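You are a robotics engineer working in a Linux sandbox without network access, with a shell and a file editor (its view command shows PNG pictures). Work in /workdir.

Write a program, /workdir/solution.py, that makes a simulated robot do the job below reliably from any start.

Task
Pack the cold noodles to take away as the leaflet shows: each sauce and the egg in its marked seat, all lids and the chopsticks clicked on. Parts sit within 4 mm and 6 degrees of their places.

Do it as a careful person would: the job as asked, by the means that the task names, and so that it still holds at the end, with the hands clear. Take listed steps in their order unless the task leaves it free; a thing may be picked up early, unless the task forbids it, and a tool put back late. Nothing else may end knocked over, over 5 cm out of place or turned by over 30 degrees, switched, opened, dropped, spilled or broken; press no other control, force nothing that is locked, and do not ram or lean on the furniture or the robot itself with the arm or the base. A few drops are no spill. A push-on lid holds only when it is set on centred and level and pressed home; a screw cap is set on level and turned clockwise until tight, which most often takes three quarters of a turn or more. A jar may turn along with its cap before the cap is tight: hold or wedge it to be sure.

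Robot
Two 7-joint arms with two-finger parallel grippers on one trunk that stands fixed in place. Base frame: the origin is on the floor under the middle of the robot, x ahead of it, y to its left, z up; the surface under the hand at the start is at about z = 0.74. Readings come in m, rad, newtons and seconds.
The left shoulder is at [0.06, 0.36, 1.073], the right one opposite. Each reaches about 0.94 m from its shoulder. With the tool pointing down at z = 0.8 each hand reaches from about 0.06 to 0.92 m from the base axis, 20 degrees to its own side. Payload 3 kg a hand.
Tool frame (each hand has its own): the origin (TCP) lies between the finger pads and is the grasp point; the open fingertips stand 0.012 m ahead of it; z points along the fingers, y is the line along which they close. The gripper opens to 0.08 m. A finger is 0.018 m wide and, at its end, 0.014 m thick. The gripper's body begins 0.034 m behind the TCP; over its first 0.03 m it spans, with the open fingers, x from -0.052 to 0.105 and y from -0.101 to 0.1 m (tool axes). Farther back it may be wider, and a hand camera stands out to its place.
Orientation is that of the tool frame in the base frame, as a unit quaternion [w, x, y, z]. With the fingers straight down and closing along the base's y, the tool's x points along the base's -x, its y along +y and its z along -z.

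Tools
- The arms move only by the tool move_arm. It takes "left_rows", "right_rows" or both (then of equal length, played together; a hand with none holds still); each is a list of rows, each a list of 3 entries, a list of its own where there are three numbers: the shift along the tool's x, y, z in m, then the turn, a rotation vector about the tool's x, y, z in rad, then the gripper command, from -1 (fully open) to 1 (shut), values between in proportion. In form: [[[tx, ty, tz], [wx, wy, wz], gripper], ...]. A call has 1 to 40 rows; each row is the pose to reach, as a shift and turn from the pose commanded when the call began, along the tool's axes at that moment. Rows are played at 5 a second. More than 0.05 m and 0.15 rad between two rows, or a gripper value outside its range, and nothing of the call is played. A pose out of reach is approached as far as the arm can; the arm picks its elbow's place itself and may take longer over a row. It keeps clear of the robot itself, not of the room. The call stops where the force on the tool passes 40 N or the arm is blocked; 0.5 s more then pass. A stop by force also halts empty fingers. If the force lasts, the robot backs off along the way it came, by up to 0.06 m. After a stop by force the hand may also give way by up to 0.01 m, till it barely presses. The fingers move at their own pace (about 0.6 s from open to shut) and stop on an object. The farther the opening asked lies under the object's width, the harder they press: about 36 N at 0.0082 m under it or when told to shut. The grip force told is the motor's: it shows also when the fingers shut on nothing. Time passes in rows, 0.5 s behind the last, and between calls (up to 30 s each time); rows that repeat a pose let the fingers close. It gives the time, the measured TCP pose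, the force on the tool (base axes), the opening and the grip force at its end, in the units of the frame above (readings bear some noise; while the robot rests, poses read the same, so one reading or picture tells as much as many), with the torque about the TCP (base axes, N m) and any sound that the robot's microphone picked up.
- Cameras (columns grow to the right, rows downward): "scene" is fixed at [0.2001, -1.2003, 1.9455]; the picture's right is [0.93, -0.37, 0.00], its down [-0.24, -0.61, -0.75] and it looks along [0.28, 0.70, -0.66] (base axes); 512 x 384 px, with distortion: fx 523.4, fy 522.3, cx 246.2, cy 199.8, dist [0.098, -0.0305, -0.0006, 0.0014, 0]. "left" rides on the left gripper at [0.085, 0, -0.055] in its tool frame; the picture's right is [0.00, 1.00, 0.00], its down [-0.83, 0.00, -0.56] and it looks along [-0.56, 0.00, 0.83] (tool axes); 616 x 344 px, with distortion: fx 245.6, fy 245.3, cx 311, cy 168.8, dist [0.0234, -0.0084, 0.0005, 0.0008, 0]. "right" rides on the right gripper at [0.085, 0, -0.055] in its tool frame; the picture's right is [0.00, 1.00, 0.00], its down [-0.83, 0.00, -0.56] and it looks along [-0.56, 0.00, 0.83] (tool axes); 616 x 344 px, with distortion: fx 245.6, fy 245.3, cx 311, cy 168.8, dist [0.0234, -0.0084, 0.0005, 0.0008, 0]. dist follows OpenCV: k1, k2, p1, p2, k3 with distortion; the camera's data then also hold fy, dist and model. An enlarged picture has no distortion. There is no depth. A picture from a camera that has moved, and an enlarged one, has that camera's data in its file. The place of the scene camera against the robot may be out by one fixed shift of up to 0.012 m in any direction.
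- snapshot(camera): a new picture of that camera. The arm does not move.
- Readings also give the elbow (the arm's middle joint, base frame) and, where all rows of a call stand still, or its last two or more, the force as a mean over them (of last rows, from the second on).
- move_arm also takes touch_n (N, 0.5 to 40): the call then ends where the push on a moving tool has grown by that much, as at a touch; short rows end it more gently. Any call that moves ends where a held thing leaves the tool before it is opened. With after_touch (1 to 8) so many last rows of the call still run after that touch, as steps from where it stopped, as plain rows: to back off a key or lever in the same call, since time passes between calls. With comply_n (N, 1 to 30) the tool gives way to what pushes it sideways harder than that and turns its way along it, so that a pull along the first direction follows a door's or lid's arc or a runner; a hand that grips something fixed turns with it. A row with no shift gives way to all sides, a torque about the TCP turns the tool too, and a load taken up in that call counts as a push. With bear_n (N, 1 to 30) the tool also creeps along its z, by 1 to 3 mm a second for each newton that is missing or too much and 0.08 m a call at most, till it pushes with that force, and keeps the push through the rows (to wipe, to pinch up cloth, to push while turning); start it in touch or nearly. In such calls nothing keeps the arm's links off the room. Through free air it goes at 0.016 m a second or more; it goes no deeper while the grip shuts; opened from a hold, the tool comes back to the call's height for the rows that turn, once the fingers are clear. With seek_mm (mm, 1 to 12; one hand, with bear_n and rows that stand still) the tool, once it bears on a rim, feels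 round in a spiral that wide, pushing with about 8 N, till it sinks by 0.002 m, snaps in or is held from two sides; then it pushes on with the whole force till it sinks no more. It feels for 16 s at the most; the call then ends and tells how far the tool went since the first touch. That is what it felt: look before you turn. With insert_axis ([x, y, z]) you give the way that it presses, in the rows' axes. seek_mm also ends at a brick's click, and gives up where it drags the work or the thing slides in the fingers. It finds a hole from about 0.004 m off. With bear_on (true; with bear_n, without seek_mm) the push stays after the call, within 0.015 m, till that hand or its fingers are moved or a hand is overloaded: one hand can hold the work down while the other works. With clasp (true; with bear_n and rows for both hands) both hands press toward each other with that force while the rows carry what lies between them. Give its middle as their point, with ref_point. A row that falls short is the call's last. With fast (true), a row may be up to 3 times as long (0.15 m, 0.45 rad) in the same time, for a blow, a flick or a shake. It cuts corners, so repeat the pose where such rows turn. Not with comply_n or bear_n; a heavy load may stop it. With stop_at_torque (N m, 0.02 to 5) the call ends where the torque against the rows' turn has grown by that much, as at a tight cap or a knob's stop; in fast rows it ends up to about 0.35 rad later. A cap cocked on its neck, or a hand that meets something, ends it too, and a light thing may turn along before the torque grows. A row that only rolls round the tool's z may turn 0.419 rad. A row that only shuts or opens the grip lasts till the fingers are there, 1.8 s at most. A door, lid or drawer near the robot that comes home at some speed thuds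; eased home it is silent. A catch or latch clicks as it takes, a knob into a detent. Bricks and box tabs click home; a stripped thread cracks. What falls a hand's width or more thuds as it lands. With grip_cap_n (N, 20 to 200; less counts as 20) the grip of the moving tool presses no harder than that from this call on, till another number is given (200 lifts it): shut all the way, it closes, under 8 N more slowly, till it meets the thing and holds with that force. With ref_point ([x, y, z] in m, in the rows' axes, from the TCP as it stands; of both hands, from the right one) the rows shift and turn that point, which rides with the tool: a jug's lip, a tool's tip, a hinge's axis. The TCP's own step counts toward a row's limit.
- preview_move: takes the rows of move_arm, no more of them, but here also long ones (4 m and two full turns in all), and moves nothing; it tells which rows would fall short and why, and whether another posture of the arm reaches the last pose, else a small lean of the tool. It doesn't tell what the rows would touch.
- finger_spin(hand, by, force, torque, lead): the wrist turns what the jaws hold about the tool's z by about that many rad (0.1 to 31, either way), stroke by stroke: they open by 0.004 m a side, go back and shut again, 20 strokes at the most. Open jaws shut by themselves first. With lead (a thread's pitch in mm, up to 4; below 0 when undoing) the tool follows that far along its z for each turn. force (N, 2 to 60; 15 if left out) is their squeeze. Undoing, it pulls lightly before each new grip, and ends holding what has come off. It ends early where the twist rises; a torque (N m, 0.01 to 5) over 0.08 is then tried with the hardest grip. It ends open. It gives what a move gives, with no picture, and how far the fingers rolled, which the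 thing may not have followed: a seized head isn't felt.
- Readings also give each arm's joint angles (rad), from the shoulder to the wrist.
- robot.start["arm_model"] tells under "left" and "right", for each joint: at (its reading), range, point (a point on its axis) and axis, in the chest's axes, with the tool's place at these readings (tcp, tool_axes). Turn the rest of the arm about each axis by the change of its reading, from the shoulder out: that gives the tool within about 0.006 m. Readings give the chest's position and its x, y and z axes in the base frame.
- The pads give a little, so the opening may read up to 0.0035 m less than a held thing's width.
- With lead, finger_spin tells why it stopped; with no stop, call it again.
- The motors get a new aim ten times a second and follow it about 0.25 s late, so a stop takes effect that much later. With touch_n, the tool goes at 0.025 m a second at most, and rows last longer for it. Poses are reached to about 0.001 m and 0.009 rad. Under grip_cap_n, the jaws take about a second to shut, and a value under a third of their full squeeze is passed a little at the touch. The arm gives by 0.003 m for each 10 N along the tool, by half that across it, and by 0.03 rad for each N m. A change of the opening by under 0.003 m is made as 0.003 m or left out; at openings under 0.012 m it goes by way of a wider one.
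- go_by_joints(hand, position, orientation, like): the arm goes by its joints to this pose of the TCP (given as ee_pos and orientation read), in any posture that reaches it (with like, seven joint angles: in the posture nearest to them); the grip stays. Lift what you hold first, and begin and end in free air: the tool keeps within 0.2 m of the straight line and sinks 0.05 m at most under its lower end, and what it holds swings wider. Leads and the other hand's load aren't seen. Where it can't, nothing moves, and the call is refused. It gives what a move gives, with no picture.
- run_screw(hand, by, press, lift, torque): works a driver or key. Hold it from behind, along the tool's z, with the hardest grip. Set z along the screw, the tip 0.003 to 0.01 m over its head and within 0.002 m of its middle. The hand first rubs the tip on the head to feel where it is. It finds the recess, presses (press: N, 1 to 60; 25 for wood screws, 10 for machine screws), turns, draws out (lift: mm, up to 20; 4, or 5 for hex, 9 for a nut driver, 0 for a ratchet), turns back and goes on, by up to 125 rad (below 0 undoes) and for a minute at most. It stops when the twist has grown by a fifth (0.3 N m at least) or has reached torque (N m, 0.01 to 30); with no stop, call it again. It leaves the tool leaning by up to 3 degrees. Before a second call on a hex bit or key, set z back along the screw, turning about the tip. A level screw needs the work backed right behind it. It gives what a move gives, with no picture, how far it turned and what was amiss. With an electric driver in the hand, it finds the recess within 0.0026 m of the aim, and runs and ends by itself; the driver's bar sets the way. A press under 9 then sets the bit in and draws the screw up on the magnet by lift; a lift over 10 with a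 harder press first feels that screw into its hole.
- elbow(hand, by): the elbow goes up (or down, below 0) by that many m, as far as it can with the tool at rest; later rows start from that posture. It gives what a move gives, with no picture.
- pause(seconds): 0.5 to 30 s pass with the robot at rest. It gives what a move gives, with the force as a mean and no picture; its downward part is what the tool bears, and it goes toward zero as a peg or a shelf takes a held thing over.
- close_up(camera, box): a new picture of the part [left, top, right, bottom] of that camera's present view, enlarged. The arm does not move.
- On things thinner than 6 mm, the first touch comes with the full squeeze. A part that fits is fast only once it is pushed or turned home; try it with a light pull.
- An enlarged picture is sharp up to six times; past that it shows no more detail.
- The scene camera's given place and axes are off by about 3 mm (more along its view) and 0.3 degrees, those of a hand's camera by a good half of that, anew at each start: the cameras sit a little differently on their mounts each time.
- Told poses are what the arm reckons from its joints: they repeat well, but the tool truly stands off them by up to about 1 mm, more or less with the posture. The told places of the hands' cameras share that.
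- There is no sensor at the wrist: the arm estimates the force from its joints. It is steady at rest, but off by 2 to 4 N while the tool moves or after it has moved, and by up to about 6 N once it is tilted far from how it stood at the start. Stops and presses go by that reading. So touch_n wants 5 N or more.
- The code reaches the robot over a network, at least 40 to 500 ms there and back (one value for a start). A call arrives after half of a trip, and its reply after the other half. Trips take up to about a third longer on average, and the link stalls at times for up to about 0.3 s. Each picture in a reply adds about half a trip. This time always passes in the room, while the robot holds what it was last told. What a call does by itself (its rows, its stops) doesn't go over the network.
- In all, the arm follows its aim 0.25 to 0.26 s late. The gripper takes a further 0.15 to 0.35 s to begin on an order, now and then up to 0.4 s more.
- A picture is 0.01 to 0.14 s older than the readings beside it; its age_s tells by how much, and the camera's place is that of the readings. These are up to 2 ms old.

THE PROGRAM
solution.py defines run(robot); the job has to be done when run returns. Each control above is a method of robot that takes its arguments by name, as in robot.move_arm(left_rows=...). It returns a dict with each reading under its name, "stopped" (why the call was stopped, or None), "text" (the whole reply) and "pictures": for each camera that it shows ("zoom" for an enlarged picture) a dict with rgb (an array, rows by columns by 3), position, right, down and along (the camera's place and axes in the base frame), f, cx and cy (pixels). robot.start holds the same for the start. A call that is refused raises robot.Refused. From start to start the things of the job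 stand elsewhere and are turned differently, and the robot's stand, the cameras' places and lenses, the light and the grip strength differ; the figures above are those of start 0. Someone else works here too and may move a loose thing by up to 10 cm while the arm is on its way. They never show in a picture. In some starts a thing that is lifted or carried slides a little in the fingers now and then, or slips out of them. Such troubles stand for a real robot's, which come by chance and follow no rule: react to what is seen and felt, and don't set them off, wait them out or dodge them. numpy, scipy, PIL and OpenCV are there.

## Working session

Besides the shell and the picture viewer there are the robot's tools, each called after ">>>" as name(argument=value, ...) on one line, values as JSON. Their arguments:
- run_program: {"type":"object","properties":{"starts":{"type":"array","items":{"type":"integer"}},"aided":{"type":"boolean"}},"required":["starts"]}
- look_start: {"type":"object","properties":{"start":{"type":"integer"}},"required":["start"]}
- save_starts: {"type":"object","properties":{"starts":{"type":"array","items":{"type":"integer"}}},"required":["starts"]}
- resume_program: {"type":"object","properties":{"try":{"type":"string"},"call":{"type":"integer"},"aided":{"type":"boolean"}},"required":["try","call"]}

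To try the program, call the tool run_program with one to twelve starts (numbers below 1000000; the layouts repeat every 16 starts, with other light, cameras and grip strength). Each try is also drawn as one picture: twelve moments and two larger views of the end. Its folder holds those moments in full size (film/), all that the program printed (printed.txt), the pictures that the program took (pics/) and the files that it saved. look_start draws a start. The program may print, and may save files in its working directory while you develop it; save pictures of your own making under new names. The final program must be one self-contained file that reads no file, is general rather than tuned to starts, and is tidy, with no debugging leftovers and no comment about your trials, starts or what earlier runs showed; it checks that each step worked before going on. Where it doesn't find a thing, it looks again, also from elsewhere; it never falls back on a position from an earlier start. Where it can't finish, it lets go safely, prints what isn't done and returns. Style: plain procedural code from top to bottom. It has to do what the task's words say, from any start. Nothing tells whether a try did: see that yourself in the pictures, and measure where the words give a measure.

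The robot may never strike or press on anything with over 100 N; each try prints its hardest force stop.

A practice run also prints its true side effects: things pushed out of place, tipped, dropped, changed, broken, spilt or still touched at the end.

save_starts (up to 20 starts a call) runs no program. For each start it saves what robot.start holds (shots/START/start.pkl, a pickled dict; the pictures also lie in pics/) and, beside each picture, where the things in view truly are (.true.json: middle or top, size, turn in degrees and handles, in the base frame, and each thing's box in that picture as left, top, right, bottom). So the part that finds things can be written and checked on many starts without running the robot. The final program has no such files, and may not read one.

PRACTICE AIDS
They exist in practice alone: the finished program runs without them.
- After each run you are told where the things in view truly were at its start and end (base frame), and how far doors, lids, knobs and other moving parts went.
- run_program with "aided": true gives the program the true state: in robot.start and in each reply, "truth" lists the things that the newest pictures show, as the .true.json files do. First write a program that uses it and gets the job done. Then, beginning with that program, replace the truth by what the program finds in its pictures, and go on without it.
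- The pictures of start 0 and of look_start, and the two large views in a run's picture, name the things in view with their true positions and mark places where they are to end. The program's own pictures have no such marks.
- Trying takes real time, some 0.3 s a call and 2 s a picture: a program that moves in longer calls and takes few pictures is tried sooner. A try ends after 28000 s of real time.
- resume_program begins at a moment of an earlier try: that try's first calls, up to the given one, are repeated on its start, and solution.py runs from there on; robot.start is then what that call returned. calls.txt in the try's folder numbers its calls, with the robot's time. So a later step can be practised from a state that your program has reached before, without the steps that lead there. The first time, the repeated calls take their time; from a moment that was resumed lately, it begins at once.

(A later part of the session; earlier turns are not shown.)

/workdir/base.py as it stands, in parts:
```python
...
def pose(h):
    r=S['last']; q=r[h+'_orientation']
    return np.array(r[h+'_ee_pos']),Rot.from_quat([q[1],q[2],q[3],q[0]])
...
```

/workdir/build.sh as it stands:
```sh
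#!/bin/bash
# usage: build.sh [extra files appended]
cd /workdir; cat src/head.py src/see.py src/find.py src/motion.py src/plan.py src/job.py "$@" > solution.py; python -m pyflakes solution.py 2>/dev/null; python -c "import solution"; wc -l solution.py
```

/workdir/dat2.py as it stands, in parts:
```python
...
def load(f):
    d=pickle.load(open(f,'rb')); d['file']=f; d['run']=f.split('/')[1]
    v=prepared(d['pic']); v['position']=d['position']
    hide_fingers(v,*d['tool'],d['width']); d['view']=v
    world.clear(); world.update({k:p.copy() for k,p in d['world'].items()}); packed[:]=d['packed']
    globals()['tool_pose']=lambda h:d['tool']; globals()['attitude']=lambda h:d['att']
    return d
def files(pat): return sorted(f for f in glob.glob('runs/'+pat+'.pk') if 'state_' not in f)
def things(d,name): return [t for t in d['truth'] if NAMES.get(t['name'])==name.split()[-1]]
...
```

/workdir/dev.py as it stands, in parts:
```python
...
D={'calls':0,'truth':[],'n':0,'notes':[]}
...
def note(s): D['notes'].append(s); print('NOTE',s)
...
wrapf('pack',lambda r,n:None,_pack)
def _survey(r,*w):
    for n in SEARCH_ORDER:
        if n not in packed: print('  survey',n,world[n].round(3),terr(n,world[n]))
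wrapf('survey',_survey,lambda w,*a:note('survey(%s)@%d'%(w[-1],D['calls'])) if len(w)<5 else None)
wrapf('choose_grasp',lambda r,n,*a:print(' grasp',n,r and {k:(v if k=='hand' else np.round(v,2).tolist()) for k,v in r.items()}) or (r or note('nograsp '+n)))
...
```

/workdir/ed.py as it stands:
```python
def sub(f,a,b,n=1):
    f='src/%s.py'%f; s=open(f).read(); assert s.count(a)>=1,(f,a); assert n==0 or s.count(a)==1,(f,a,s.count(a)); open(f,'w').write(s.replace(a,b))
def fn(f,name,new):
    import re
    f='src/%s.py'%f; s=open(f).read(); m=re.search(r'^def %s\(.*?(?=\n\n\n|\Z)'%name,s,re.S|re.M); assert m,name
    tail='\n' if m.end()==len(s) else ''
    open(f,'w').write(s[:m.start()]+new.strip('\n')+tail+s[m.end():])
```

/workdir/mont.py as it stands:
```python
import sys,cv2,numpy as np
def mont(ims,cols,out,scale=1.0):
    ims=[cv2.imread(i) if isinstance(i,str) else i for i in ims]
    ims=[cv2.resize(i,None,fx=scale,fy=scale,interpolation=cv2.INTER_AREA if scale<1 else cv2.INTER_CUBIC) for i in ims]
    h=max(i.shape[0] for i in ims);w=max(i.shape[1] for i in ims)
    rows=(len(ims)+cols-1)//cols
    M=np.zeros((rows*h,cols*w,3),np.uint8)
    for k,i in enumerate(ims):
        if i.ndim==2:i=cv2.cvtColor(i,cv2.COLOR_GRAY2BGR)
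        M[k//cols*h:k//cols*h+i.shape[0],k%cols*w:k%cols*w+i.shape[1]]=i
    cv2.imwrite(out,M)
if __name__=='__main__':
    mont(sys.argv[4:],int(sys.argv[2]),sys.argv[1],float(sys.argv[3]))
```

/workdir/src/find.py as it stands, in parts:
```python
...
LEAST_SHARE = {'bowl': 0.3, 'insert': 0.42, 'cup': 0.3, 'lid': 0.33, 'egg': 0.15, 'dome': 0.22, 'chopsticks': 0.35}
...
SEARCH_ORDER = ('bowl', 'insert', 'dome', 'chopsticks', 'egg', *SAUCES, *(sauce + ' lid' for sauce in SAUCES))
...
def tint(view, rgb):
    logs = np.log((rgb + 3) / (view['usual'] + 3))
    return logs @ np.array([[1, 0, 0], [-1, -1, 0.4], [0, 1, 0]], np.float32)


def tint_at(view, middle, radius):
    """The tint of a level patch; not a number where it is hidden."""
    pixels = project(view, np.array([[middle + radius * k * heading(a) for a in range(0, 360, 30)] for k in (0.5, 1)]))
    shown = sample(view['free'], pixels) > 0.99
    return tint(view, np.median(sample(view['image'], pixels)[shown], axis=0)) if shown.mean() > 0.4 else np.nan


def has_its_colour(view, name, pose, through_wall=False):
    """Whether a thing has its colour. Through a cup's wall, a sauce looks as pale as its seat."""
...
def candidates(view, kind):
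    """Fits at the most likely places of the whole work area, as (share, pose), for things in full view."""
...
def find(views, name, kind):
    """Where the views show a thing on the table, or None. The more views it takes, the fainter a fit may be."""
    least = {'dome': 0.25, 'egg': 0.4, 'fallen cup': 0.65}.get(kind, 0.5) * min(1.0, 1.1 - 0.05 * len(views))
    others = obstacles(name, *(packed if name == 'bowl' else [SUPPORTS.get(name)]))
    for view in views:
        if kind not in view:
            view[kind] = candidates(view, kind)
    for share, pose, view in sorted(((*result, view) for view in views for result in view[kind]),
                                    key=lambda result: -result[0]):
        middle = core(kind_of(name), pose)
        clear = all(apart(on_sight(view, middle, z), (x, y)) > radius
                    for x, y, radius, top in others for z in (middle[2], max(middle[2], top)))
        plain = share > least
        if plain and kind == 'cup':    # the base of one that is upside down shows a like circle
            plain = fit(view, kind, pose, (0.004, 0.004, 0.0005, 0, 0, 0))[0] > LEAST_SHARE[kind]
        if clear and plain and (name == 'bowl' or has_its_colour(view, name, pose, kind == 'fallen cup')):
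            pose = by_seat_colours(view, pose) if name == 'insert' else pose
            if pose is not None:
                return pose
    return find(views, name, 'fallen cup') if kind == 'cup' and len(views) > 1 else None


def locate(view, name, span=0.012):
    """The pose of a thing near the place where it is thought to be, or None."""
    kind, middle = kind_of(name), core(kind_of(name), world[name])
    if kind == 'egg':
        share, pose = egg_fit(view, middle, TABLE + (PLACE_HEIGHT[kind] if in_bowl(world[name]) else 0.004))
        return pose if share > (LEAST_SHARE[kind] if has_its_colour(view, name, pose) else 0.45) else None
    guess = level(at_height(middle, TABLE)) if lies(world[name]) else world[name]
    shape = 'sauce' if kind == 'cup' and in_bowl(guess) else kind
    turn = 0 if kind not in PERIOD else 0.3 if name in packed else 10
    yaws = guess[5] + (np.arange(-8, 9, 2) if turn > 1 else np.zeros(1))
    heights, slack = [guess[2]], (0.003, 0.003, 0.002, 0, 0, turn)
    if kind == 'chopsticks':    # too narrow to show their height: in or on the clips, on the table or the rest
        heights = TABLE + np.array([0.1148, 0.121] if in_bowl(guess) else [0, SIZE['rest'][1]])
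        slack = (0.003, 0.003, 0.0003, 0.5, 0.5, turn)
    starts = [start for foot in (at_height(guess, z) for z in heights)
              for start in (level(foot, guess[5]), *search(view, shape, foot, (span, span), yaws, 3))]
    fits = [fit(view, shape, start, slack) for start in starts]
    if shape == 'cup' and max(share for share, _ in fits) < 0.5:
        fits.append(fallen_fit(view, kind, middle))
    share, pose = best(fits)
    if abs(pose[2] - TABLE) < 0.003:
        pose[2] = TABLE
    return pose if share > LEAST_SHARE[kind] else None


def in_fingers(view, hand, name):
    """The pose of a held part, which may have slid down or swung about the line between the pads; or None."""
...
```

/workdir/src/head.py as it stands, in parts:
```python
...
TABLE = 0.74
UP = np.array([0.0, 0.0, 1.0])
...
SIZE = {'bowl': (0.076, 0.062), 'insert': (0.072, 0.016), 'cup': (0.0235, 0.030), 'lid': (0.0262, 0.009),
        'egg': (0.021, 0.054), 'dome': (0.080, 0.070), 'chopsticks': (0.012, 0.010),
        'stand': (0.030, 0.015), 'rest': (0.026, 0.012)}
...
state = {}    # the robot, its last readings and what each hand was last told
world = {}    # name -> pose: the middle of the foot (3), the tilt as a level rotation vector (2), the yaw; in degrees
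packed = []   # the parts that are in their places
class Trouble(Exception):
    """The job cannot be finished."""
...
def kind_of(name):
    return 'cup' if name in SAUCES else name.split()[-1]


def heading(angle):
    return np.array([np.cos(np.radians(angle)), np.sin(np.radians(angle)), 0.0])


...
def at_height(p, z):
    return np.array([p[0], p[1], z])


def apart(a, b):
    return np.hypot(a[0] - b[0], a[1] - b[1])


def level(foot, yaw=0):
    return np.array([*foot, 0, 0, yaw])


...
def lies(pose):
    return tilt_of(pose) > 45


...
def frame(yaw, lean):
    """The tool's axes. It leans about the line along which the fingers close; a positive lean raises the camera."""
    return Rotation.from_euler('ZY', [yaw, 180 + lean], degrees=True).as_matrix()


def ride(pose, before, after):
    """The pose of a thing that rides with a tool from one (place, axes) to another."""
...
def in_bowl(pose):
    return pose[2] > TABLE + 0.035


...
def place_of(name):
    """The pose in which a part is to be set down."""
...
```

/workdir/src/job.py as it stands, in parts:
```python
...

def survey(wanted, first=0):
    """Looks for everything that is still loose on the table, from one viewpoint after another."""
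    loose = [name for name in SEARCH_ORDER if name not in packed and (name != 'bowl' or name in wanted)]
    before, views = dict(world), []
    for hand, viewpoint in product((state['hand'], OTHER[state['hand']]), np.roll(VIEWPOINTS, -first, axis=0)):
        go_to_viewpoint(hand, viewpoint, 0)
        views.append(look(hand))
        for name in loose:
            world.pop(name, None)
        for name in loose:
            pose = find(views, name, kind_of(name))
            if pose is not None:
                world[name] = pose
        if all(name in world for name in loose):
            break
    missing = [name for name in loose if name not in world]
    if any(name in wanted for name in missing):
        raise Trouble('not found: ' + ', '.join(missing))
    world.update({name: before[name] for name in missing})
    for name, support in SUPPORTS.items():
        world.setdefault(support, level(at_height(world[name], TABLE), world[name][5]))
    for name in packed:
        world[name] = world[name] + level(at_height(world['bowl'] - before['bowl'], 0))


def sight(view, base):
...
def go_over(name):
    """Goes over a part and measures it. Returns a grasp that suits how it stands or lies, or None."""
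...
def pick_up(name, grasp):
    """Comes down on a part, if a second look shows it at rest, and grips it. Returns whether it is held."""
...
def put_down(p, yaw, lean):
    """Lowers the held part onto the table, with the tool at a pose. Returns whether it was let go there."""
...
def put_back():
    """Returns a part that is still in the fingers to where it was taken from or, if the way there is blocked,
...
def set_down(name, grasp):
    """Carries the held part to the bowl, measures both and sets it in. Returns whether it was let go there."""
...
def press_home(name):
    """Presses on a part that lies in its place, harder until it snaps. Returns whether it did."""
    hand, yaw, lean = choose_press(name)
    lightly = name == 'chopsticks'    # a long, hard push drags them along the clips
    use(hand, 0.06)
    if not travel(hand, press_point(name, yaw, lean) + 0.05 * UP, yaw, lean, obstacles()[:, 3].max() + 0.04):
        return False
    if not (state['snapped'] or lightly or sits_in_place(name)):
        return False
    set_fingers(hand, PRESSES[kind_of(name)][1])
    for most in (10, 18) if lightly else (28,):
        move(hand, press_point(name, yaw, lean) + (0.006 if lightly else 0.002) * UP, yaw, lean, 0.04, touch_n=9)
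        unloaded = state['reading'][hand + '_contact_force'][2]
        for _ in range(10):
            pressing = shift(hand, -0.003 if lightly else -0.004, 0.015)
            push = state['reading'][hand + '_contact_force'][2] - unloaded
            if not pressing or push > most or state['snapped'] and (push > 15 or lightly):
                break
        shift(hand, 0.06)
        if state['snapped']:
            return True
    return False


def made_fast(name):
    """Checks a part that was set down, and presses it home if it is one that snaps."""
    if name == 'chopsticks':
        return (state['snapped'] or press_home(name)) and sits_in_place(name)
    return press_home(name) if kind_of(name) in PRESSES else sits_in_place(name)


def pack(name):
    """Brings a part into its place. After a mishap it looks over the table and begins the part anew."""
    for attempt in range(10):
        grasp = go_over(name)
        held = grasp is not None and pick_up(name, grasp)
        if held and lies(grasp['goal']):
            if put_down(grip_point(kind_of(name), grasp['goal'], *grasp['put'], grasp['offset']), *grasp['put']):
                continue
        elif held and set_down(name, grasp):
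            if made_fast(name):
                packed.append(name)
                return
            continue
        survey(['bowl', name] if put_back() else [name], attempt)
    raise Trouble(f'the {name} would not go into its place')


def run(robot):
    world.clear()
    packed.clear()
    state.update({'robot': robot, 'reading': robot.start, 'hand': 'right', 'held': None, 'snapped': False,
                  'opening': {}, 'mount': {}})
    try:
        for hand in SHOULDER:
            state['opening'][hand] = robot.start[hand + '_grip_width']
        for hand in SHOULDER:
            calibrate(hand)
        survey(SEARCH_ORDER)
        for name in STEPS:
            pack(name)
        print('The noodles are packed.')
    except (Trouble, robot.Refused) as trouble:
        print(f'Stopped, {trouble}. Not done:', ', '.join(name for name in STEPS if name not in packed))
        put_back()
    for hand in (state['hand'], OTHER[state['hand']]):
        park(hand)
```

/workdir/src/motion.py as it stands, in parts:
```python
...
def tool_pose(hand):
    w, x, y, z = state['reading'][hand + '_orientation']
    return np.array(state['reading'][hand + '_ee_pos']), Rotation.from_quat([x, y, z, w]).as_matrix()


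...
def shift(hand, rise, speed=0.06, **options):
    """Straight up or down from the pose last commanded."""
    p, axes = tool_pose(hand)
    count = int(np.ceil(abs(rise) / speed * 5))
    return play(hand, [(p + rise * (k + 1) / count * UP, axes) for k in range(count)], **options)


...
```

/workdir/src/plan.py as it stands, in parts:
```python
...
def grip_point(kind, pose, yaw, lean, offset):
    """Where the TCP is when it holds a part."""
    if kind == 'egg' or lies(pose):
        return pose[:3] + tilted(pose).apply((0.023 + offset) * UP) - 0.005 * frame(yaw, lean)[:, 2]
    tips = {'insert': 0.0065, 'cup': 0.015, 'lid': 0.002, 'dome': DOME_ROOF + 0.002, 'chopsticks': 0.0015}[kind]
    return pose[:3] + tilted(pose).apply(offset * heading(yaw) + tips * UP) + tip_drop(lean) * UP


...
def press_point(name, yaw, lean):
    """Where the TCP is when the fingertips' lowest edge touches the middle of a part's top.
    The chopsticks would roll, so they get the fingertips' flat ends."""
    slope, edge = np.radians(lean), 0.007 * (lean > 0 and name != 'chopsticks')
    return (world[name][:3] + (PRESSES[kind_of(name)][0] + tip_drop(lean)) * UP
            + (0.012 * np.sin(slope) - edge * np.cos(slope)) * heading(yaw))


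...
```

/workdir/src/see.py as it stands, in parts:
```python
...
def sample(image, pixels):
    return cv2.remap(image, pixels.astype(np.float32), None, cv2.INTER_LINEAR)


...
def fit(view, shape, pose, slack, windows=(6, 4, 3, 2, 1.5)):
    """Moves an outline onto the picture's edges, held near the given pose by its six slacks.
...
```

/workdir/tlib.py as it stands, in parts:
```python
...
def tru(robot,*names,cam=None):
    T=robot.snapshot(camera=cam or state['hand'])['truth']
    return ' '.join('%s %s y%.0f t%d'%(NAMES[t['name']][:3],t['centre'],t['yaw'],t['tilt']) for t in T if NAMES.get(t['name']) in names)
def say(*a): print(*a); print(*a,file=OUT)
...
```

View /workdir/m.png

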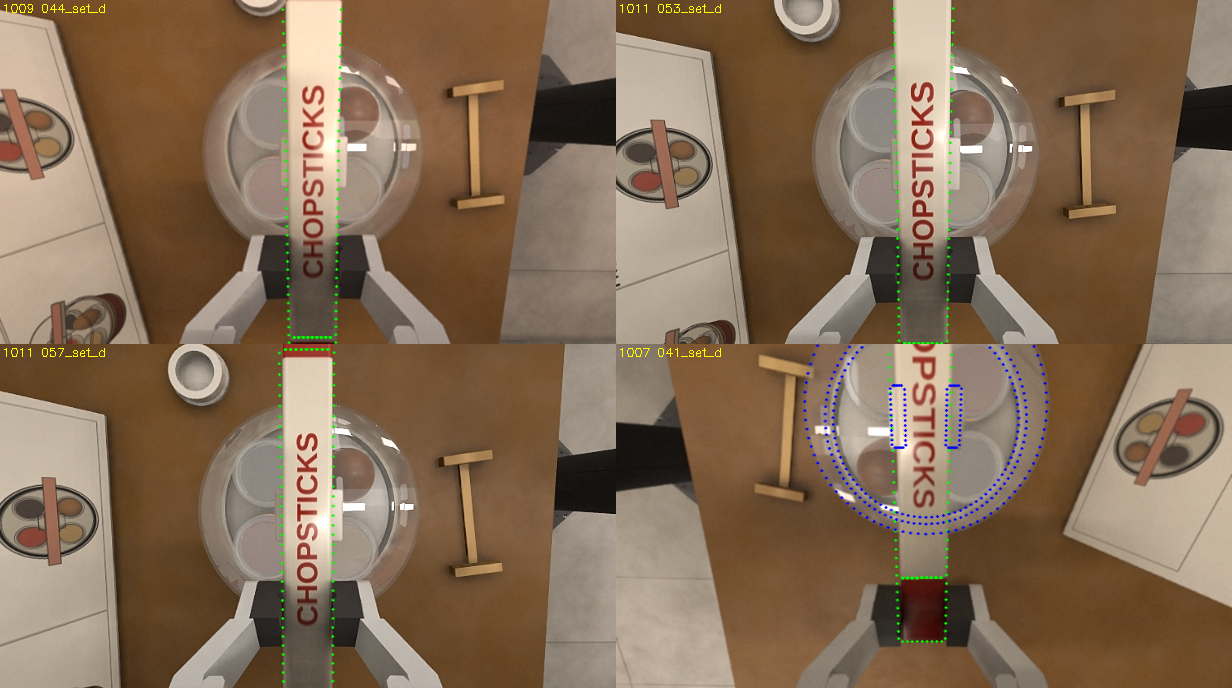

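```bash
cd /workdir; cat > k100.py <<'E'
from dat2 import *
# tints at the chopsticks' ends in survey views; share of held chopsticks under emulated swings
R=[]
for f in files('05[15]_start*/00[12]_survey')+files('055_start1007/0[45]*_survey'):
    d=load(f); v=d['view']; t=things(d,'chopsticks')
    for s,p in candidates(v,'chopsticks'):
        if s>0.35 and has_its_colour(v,'chopsticks',p):
            true=bool(t) and apart(p,t[0]['centre'])<.02
            e=[tint_at(v,p[:3]+.01*UP+k*0.08*heading(p[5]),.006) for k in(-1,1)]
            R.append((true,s,*[x[0] if np.ndim(x) else np.nan for x in e]))
R=np.array(R,float)
for k in (1,0): x=R[R[:,0]==k]; print(k,len(x),np.nanmin(x,0).round(2),np.nanmax(x,0).round(2))
S=[]
for f in files('05[15]_start*/*_set_down'):
    if pickle.load(open(f,'rb'))['held']!='chopsticks': continue
    d=load(f); v=d['view']; was=world['chopsticks']; p=d['tool'][0]; yaw,lean=d['att']
    S.append([fit(v,'chopsticks',ride(was,(p,frame(yaw,lean)),(p,frame(yaw,lean+s))),(0.002,0.002,0.0003,0.3,0.3,2))[0] for s in (0,4,8,15,25)])
print(np.percentile(S,[0,10,50,90,100],axis=0).round(2))
E
python k100.py
```

```text
1 29 [ 1.    0.37 -0.04  0.81] [1.   0.95 0.8  0.91]
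0 74 [ 0.    0.4  -0.33 -0.3 ] [0.   0.84 0.76 0.76]
[[0.26 0.17 0.09 0.03 0.06]
 [0.43 0.27 0.2  0.15 0.07]
 [0.69 0.54 0.31 0.32 0.19]
 [0.78 0.65 0.55 0.42 0.37]
 [0.82 0.74 0.6  0.47 0.43]]
```

```bash
cd /workdir; cat > k100.py <<'E'
from dat2 import *
R=[]
for f in files('05[15]_start*/00[12]_survey')+files('055_start1007/0[45]*_survey'):
    d=load(f); v=d['view']; t=things(d,'chopsticks')
    for s,p in candidates(v,'chopsticks'):
        if s>0.35 and has_its_colour(v,'chopsticks',p):
            e=[tint_at(v,p[:3]+.01*UP+k*0.08*heading(p[5]),.006) for k in(-1,1)]
            R.append((apart(p,t[0]['centre']) if t else 9,s,min(x[0] if np.ndim(x) else np.nan for x in e),max(x[0] if np.ndim(x) else np.nan for x in e)))
R=np.array(R,float)
for lo,hi in ((0,.006),(.006,.02),(.02,.1),(.1,99)):
    x=R[(R[:,0]>=lo)&(R[:,0]<hi)]
    if len(x): print(lo,hi,len(x),np.nanmin(x,0).round(2),np.nanmax(x,0).round(2))
E
python k100.py
```

```text
0 0.006 24 [0.   0.83 0.32 0.81] [0.   0.95 0.8  0.91]
0.006 0.02 5 [ 0.01  0.37 -0.04  0.84] [ 0.01  0.45 -0.    0.88]
0.02 0.1 52 [ 0.03  0.4  -0.33 -0.25] [ 0.1   0.77 -0.2   0.69]
0.1 99 22 [ 0.1   0.45 -0.27 -0.25] [ 0.37  0.84 -0.18  0.76]
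```

```bash
cd /workdir; python - <<'E'
from ed import *
sub('find',"""    return tint(view, np.median(sample(view['image'], pixels)[shown], axis=0)) if shown.mean() > 0.4 else np.nan
""","""    if shown.mean() <= 0.4:
        return np.full(3, np.nan)
    return tint(view, np.median(sample(view['image'], pixels)[shown], axis=0))
""")
sub('find',"""        if plain and kind == 'cup':    # the base of one that is upside down shows a like circle
            plain = fit(view, kind, pose, (0.004, 0.004, 0.0005, 0, 0, 0))[0] > LEAST_SHARE[kind]
""","""        if plain and kind == 'cup':    # the base of one that is upside down shows a like circle
            plain = fit(view, kind, pose, (0.004, 0.004, 0.0005, 0, 0, 0))[0] > LEAST_SHARE[kind]
        if plain and kind == 'chopsticks':    # other straight edges have no red ends
            plain = all(tint_at(view, middle + end * heading(pose[5]), 0.006)[0] > 0.15 for end in (-0.08, 0.08))
""")
sub('find',"""        heights = TABLE + np.array([0.1148, 0.121] if in_bowl(guess) else [0, SIZE['rest'][1]])
""","""        at_clips = 0.121 if guess[2] > TABLE + 0.119 else 0.1148
        heights = TABLE + np.array([at_clips] if in_bowl(guess) else [0, SIZE['rest'][1]])
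""")
sub('find',"""    return pose if share > LEAST_SHARE[kind] else None


def hide_fingers""","""    return pose if share > (0.2 if kind == 'chopsticks' else LEAST_SHARE[kind]) else None    # their ends don't show


def hide_fingers""")
sub('job',"""                break
        shift(hand, 0.06)
""","""                break
        if lightly:    # whether they lie in the clips or on them is felt better than seen
            world[name][2] += tool_pose(hand)[0][2] - press_point(name, yaw, lean)[2]
        shift(hand, 0.06)
""")
sub('job','''    """Looks for everything that is still loose on the table, from one viewpoint after another."""
    loose = [name for name in SEARCH_ORDER if name not in packed and (name != 'bowl' or name in wanted)]
''','''    """Looks for everything that is still loose on the table, from one viewpoint after another.
    Returns the things that were seen before but don't show now."""
    loose = [name for name in SEARCH_ORDER if name not in packed and (name != 'bowl' or with_bowl)]
''')
sub('job',"def survey(wanted, first=0):","def survey(with_bowl, first=0):")
sub('job',"    if any(name in wanted for name in missing):","    if any(name not in before for name in missing):")
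sub('job',"""        world[name] = world[name] + level(at_height(world['bowl'] - before['bowl'], 0))
""","""        world[name] = world[name] + level(at_height(world['bowl'] - before['bowl'], 0))
    return missing
""")
fn('job','pack','''
def pack(name):
    """Brings a part into its place. Where it is lost, it is looked for on the table and then in the bowl."""
    for attempt in range(12):
        grasp = go_over(name)
        if grasp is not None and not pick_up(name, grasp):
            continue
        if grasp is not None and lies(grasp['goal']):
            if put_down(grip_point(kind_of(name), grasp['goal'], *grasp['put'], grasp['offset']), *grasp['put']):
                continue
        elif grasp is not None and set_down(name, grasp):
            if made_fast(name):
                packed.append(name)
                return
            continue
        if name in survey(put_back(), attempt):
            world[name] = place_of(name)
    raise Trouble(f'the {name} would not go into its place')
''')
sub('job',"survey(SEARCH_ORDER)","survey(with_bowl=True)")
s=open('dev.py').read()
s=s.replace("def _survey(r,*w):","def _survey(r,*w,**k):\n    if r: note('missing %s'%r)").replace("lambda w,*a:note('survey(%s)@%d'%(w[-1],D['calls'])) if len(w)<5 else None","lambda *a,**k:note('survey@%d'%D['calls']) if a else None")
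open('dev.py','w').write(s)
E
awk 'length>120 {print FILENAME":"FNR": "length": "$0}' src/*.py; sed -n '/^def pack/,/^def run/p' src/job.py; grep -n "^ *21[0-9]\|^ *24[0-9]" runs/055_start1007/calls.txt | cut -c1-150 | tail -5
```

```text
def pack(name):
    """Brings a part into its place. Where it is lost, it is looked for on the table and then in the bowl."""
    for attempt in range(12):
        grasp = go_over(name)
        if grasp is not None and not pick_up(name, grasp):
            continue
        if grasp is not None and lies(grasp['goal']):
            if put_down(grip_point(kind_of(name), grasp['goal'], *grasp['put'], grasp['offset']), *grasp['put']):
                continue
        elif grasp is not None and set_down(name, grasp):
            if made_fast(name):
                packed.append(name)
                return
            continue
        if name in survey(put_back(), attempt):
            world[name] = place_of(name)
    raise Trouble(f'the {name} would not go into its place')


def run(robot):
245:245 495.6 s move_arm
246:246 496.5 s move_arm
247:247 498.3 s move_arm
248:248 500.3 s move_arm
249:249 506.2 s move_arm
```

```bash
cd /workdir; python - <<'E'
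from ed import *
fn('job','pack','''
def pack(name):
    """Brings a part into its place. After a mishap, it is looked for on the table and then in the bowl."""
    for attempt in range(10):
        grasp = go_over(name)
        held = grasp is not None and pick_up(name, grasp)
        if held and lies(grasp['goal']):
            if put_down(grip_point(kind_of(name), grasp['goal'], *grasp['put'], grasp['offset']), *grasp['put']):
                continue
        elif held and set_down(name, grasp):
            if made_fast(name):
                packed.append(name)
                return
            continue
        bowl_may_have_moved = put_back()
        if name in survey(bowl_may_have_moved, attempt):
            world[name] = place_of(name)
    raise Trouble(f'the {name} would not go into its place')
''')
E
cat > tq.py <<'E'

exec(open('/workdir/tlib.py').read())
def _test(robot):
    global pick_up
    d=pickle.load(open('/workdir/runs/055_start1007/041_set_down.pk','rb')); s=pickle.load(open('/workdir/runs/055_start1007/state_206.pk','rb'))
    world.update(d['world']); packed[:]=d['packed']; state.update(s['state']); state.update(robot=robot,reading=robot.start,held=None,hand='right',snapped=False)
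    state['opening']['right']=0.03
    name='chopsticks'; world[name]=place_of(name)
    say(made_fast(name),world[name])
    p0=pick_up; n=[0]
    def once(*a):
        n[0]+=1
        return False if n[0]==1 else p0(*a)
    pick_up=once
    pack(name); say(tru(robot,'chopsticks','dome'))
E
./build.sh dev.py tq.py
```

```text
1230 solution.py
```

>>> resume_program(try="055_start1007", call=224, aided=true)

```text
start 1007: the program ran to its end; ended at 596 s after 67 calls; force stops 1, the hardest at 40 N; side effects: none; picture: runs/056_start1007/film.png
truly, at the start (base frame, m): takeaway bowl middle [0.774, 0.056, 0.771], turned -93.0 degrees; sauce insert middle [0.626, 0.255, 0.748], turned -95.0 degrees; chilli oil cup middle [0.709, -0.19, 0.755], turned -81.0 degrees; vinegar cup middle [0.799, -0.257, 0.755], turned -83.0 degrees; sesame paste cup middle [0.733, -0.089, 0.755], turned -108.0 degrees; tea egg middle [0.819, -0.147, 0.771], turned -56.0 degrees; cup lid middle [0.641, -0.086, 0.744], turned -88.0 degrees; cup lid middle [0.624, -0.166, 0.744], turned -96.0 degrees; cup lid middle [0.701, -0.269, 0.744], turned -88.0 degrees; dome lid middle [0.827, 0.279, 0.775], turned -89.0 degrees; chopstick pack middle [0.636, 0.055, 0.757], turned -100.0 degrees; chopstick rest middle [0.635, 0.05, 0.746], turned -100.0 degrees
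truly, at the end (base frame, m): takeaway bowl middle [0.777, 0.056, 0.771], turned -94.0 degrees; sauce insert middle [0.778, 0.055, 0.8], turned -90.0 degrees; chilli oil cup middle [0.808, 0.086, 0.811], turned -6.0 degrees; vinegar cup middle [0.808, 0.027, 0.811], turned 61.0 degrees; sesame paste cup middle [0.748, 0.086, 0.811], turned -79.0 degrees; tea egg middle [0.748, 0.025, 0.823], turned 31.0 degrees; cup lid middle [0.808, 0.086, 0.824], turned -124.0 degrees; cup lid middle [0.808, 0.027, 0.826], turned 140.0 degrees; cup lid middle [0.748, 0.086, 0.824], turned -44.0 degrees; dome lid middle [0.777, 0.056, 0.831], turned -89.0 degrees; chopstick pack middle [0.777, 0.055, 0.859], turned -90.0 degrees; chopstick rest middle [0.635, 0.05, 0.746], turned -100.0 degrees; egg stand middle [0.819, -0.147, 0.747], turned -56.0 degrees; leaflet middle [1.073, 0.134, 0.873], turned -103.0 degrees
True [ 0.7793  0.0571  0.8548 -0.0185 -0.029  91.5887]
dom [0.777, 0.056, 0.831] y-89 t0 cho [0.777, 0.055, 0.859] y-90 t0
packed 10 t=593 cpu=17 | ins1.4 chi1.3 vin1.7 ses1.3 lid0.0 lid0.0 lid0.0 egg0.4 dom0.0 cho1.0 | flipr@1; survey@25; unflipr@33; missing ['chopsticks']; pop@47
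```

```bash
cd /workdir; cat build.sh; wc -l src/*.py; tail -40 runs/056_start1007/log.txt
```

```text
#!/bin/bash
# usage: build.sh [extra files appended]
cd /workdir; cat src/head.py src/see.py src/find.py src/motion.py src/plan.py src/job.py "$@" > solution.py; python -m pyflakes solution.py 2>/dev/null; python -c "import solution"; wc -l solution.py
  216 src/find.py
  172 src/head.py
  264 src/job.py
  127 src/motion.py
  149 src/plan.py
  196 src/see.py
 1124 total
   joints [-0.54 -0.22  0.29  2.44  0.08  0.91  1.24] [0.5014, -0.4719, 1.0187] from [-1.69 -0.91  1.28  2.37  0.91  1.29  0.63  0.5  -0.47  1.02]
 look 6 survey right call 35 t 536.9
 look 7 survey right call 37 t 541.2
 look 8 survey right call 39 t 546.3
NOTE missing ['chopsticks']
  survey bowl [0.777 0.056 0.74  0.    0.    0.   ] err [0.2 0.5 0. ] dyaw 0.0 tilt 0/0
  survey chopsticks [ 0.776  0.056  0.855 -0.011  0.008 90.939] err [-1.2 -0.1  0.8] dyaw -0.1 tilt 0/0
 grasp chopsticks {'cost': 0.73, 'hand': 'left', 'wide': 0.03, 'offset': 0.03, 'goal': [0.78, 0.06, 0.86, 0.0, 0.0, 91.32], 'take': [91.32, 20.0], 'put': [91.32, 20.0]}
 look 9 go_over left call 42 t 557.3
  locate chopsticks [ 0.7776  0.0542  0.8548  0.0086  0.0033 91.1962] err [ 0.6 -1.8  0.8] dyaw 0.2 tilt 0/0
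  go_over chopsticks True call 42
   move True call 43 off [-0.3 -0.9  0. ] [ 0.2 -0.1] F [1.1, -0.5, 0.7]
 look 10 pick_up left call 44 t 561.5
  locate chopsticks [ 0.7769  0.056   0.8548 -0.0127  0.0022 91.114 ] err [-0.1  0.   0.8] dyaw 0.1 tilt 0/0
   move True call 45 off [ 0.4  0.5 -0.4] [-0.3  0.1] F [-0.2, -0.5, -0.3]
   fingers 0.0120 0.0173 43.9
  pick_up chopsticks True call 46
   >> call 47 568.2 heard: pop
NOTE pop@47
 look 11 set_down left call 49 t 569.4
  in_fingers chopsticks change [0.4 0.9 0.  0.  0.  0.3] err [-0.4 -0.9  1.1] dyaw 1.1 tilt 0/0 w 0.0173 43.6
  locate dome [ 0.7779  0.0549  0.7949  0.      0.     91.3179] err [ 0.9 -1.1 -1.1] dyaw 0.3 tilt 0/0
   move True call 52 off [-0.4 -1.   3.4] [-0.  -0.1] F [0.2, -0.9, 3.6]
   fingers 0.0300 0.0304 0.1
  set_down chopsticks True call 54
 press chopsticks ['left', np.float64(1.3178877676442369), 0]
   fingers 0.0400 0.0403 0.1
   move True call 57 off [ 0.3 -0.2 -0.6] [ 0.1 -0. ] F [0.6, -1.3, 1.7]
   push [0.7783 0.0546 0.8829] [0.8, -0.8, 0.4] False
   push [0.7782 0.0548 0.8812] [0.0, 0.0, 2.8] False
   push [0.7783 0.0547 0.8806] [-1.2, 0.1, 6.2] False
   >> call 61 591.6 heard: snap
   push [0.7783 0.0547 0.8762] [-1.7, -1.0, 4.8] True
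  press_home chopsticks True call 62
 look 12 sits_in_place left call 63 t 593.4
  locate dome [ 0.7773  0.0556  0.795   0.      0.     91.3078] err [ 0.3 -0.4 -1. ] dyaw 0.3 tilt 0/0
  locate chopsticks [ 0.7757  0.0545  0.8547  0.0531  0.007  89.791 ] err [-1.3 -0.5  0.7] dyaw -0.2 tilt 0/0
  sits chopsticks True [-1.7 -1.1 -3.3  0.1  0.  -1.5]
dom [0.777, 0.056, 0.831] y-89 t0 cho [0.777, 0.055, 0.859] y-90 t0
ins1.4 chi1.3 vin1.7 ses1.3 lid0.0 lid0.0 lid0.0 egg0.4 dom0.0 cho1.0
```

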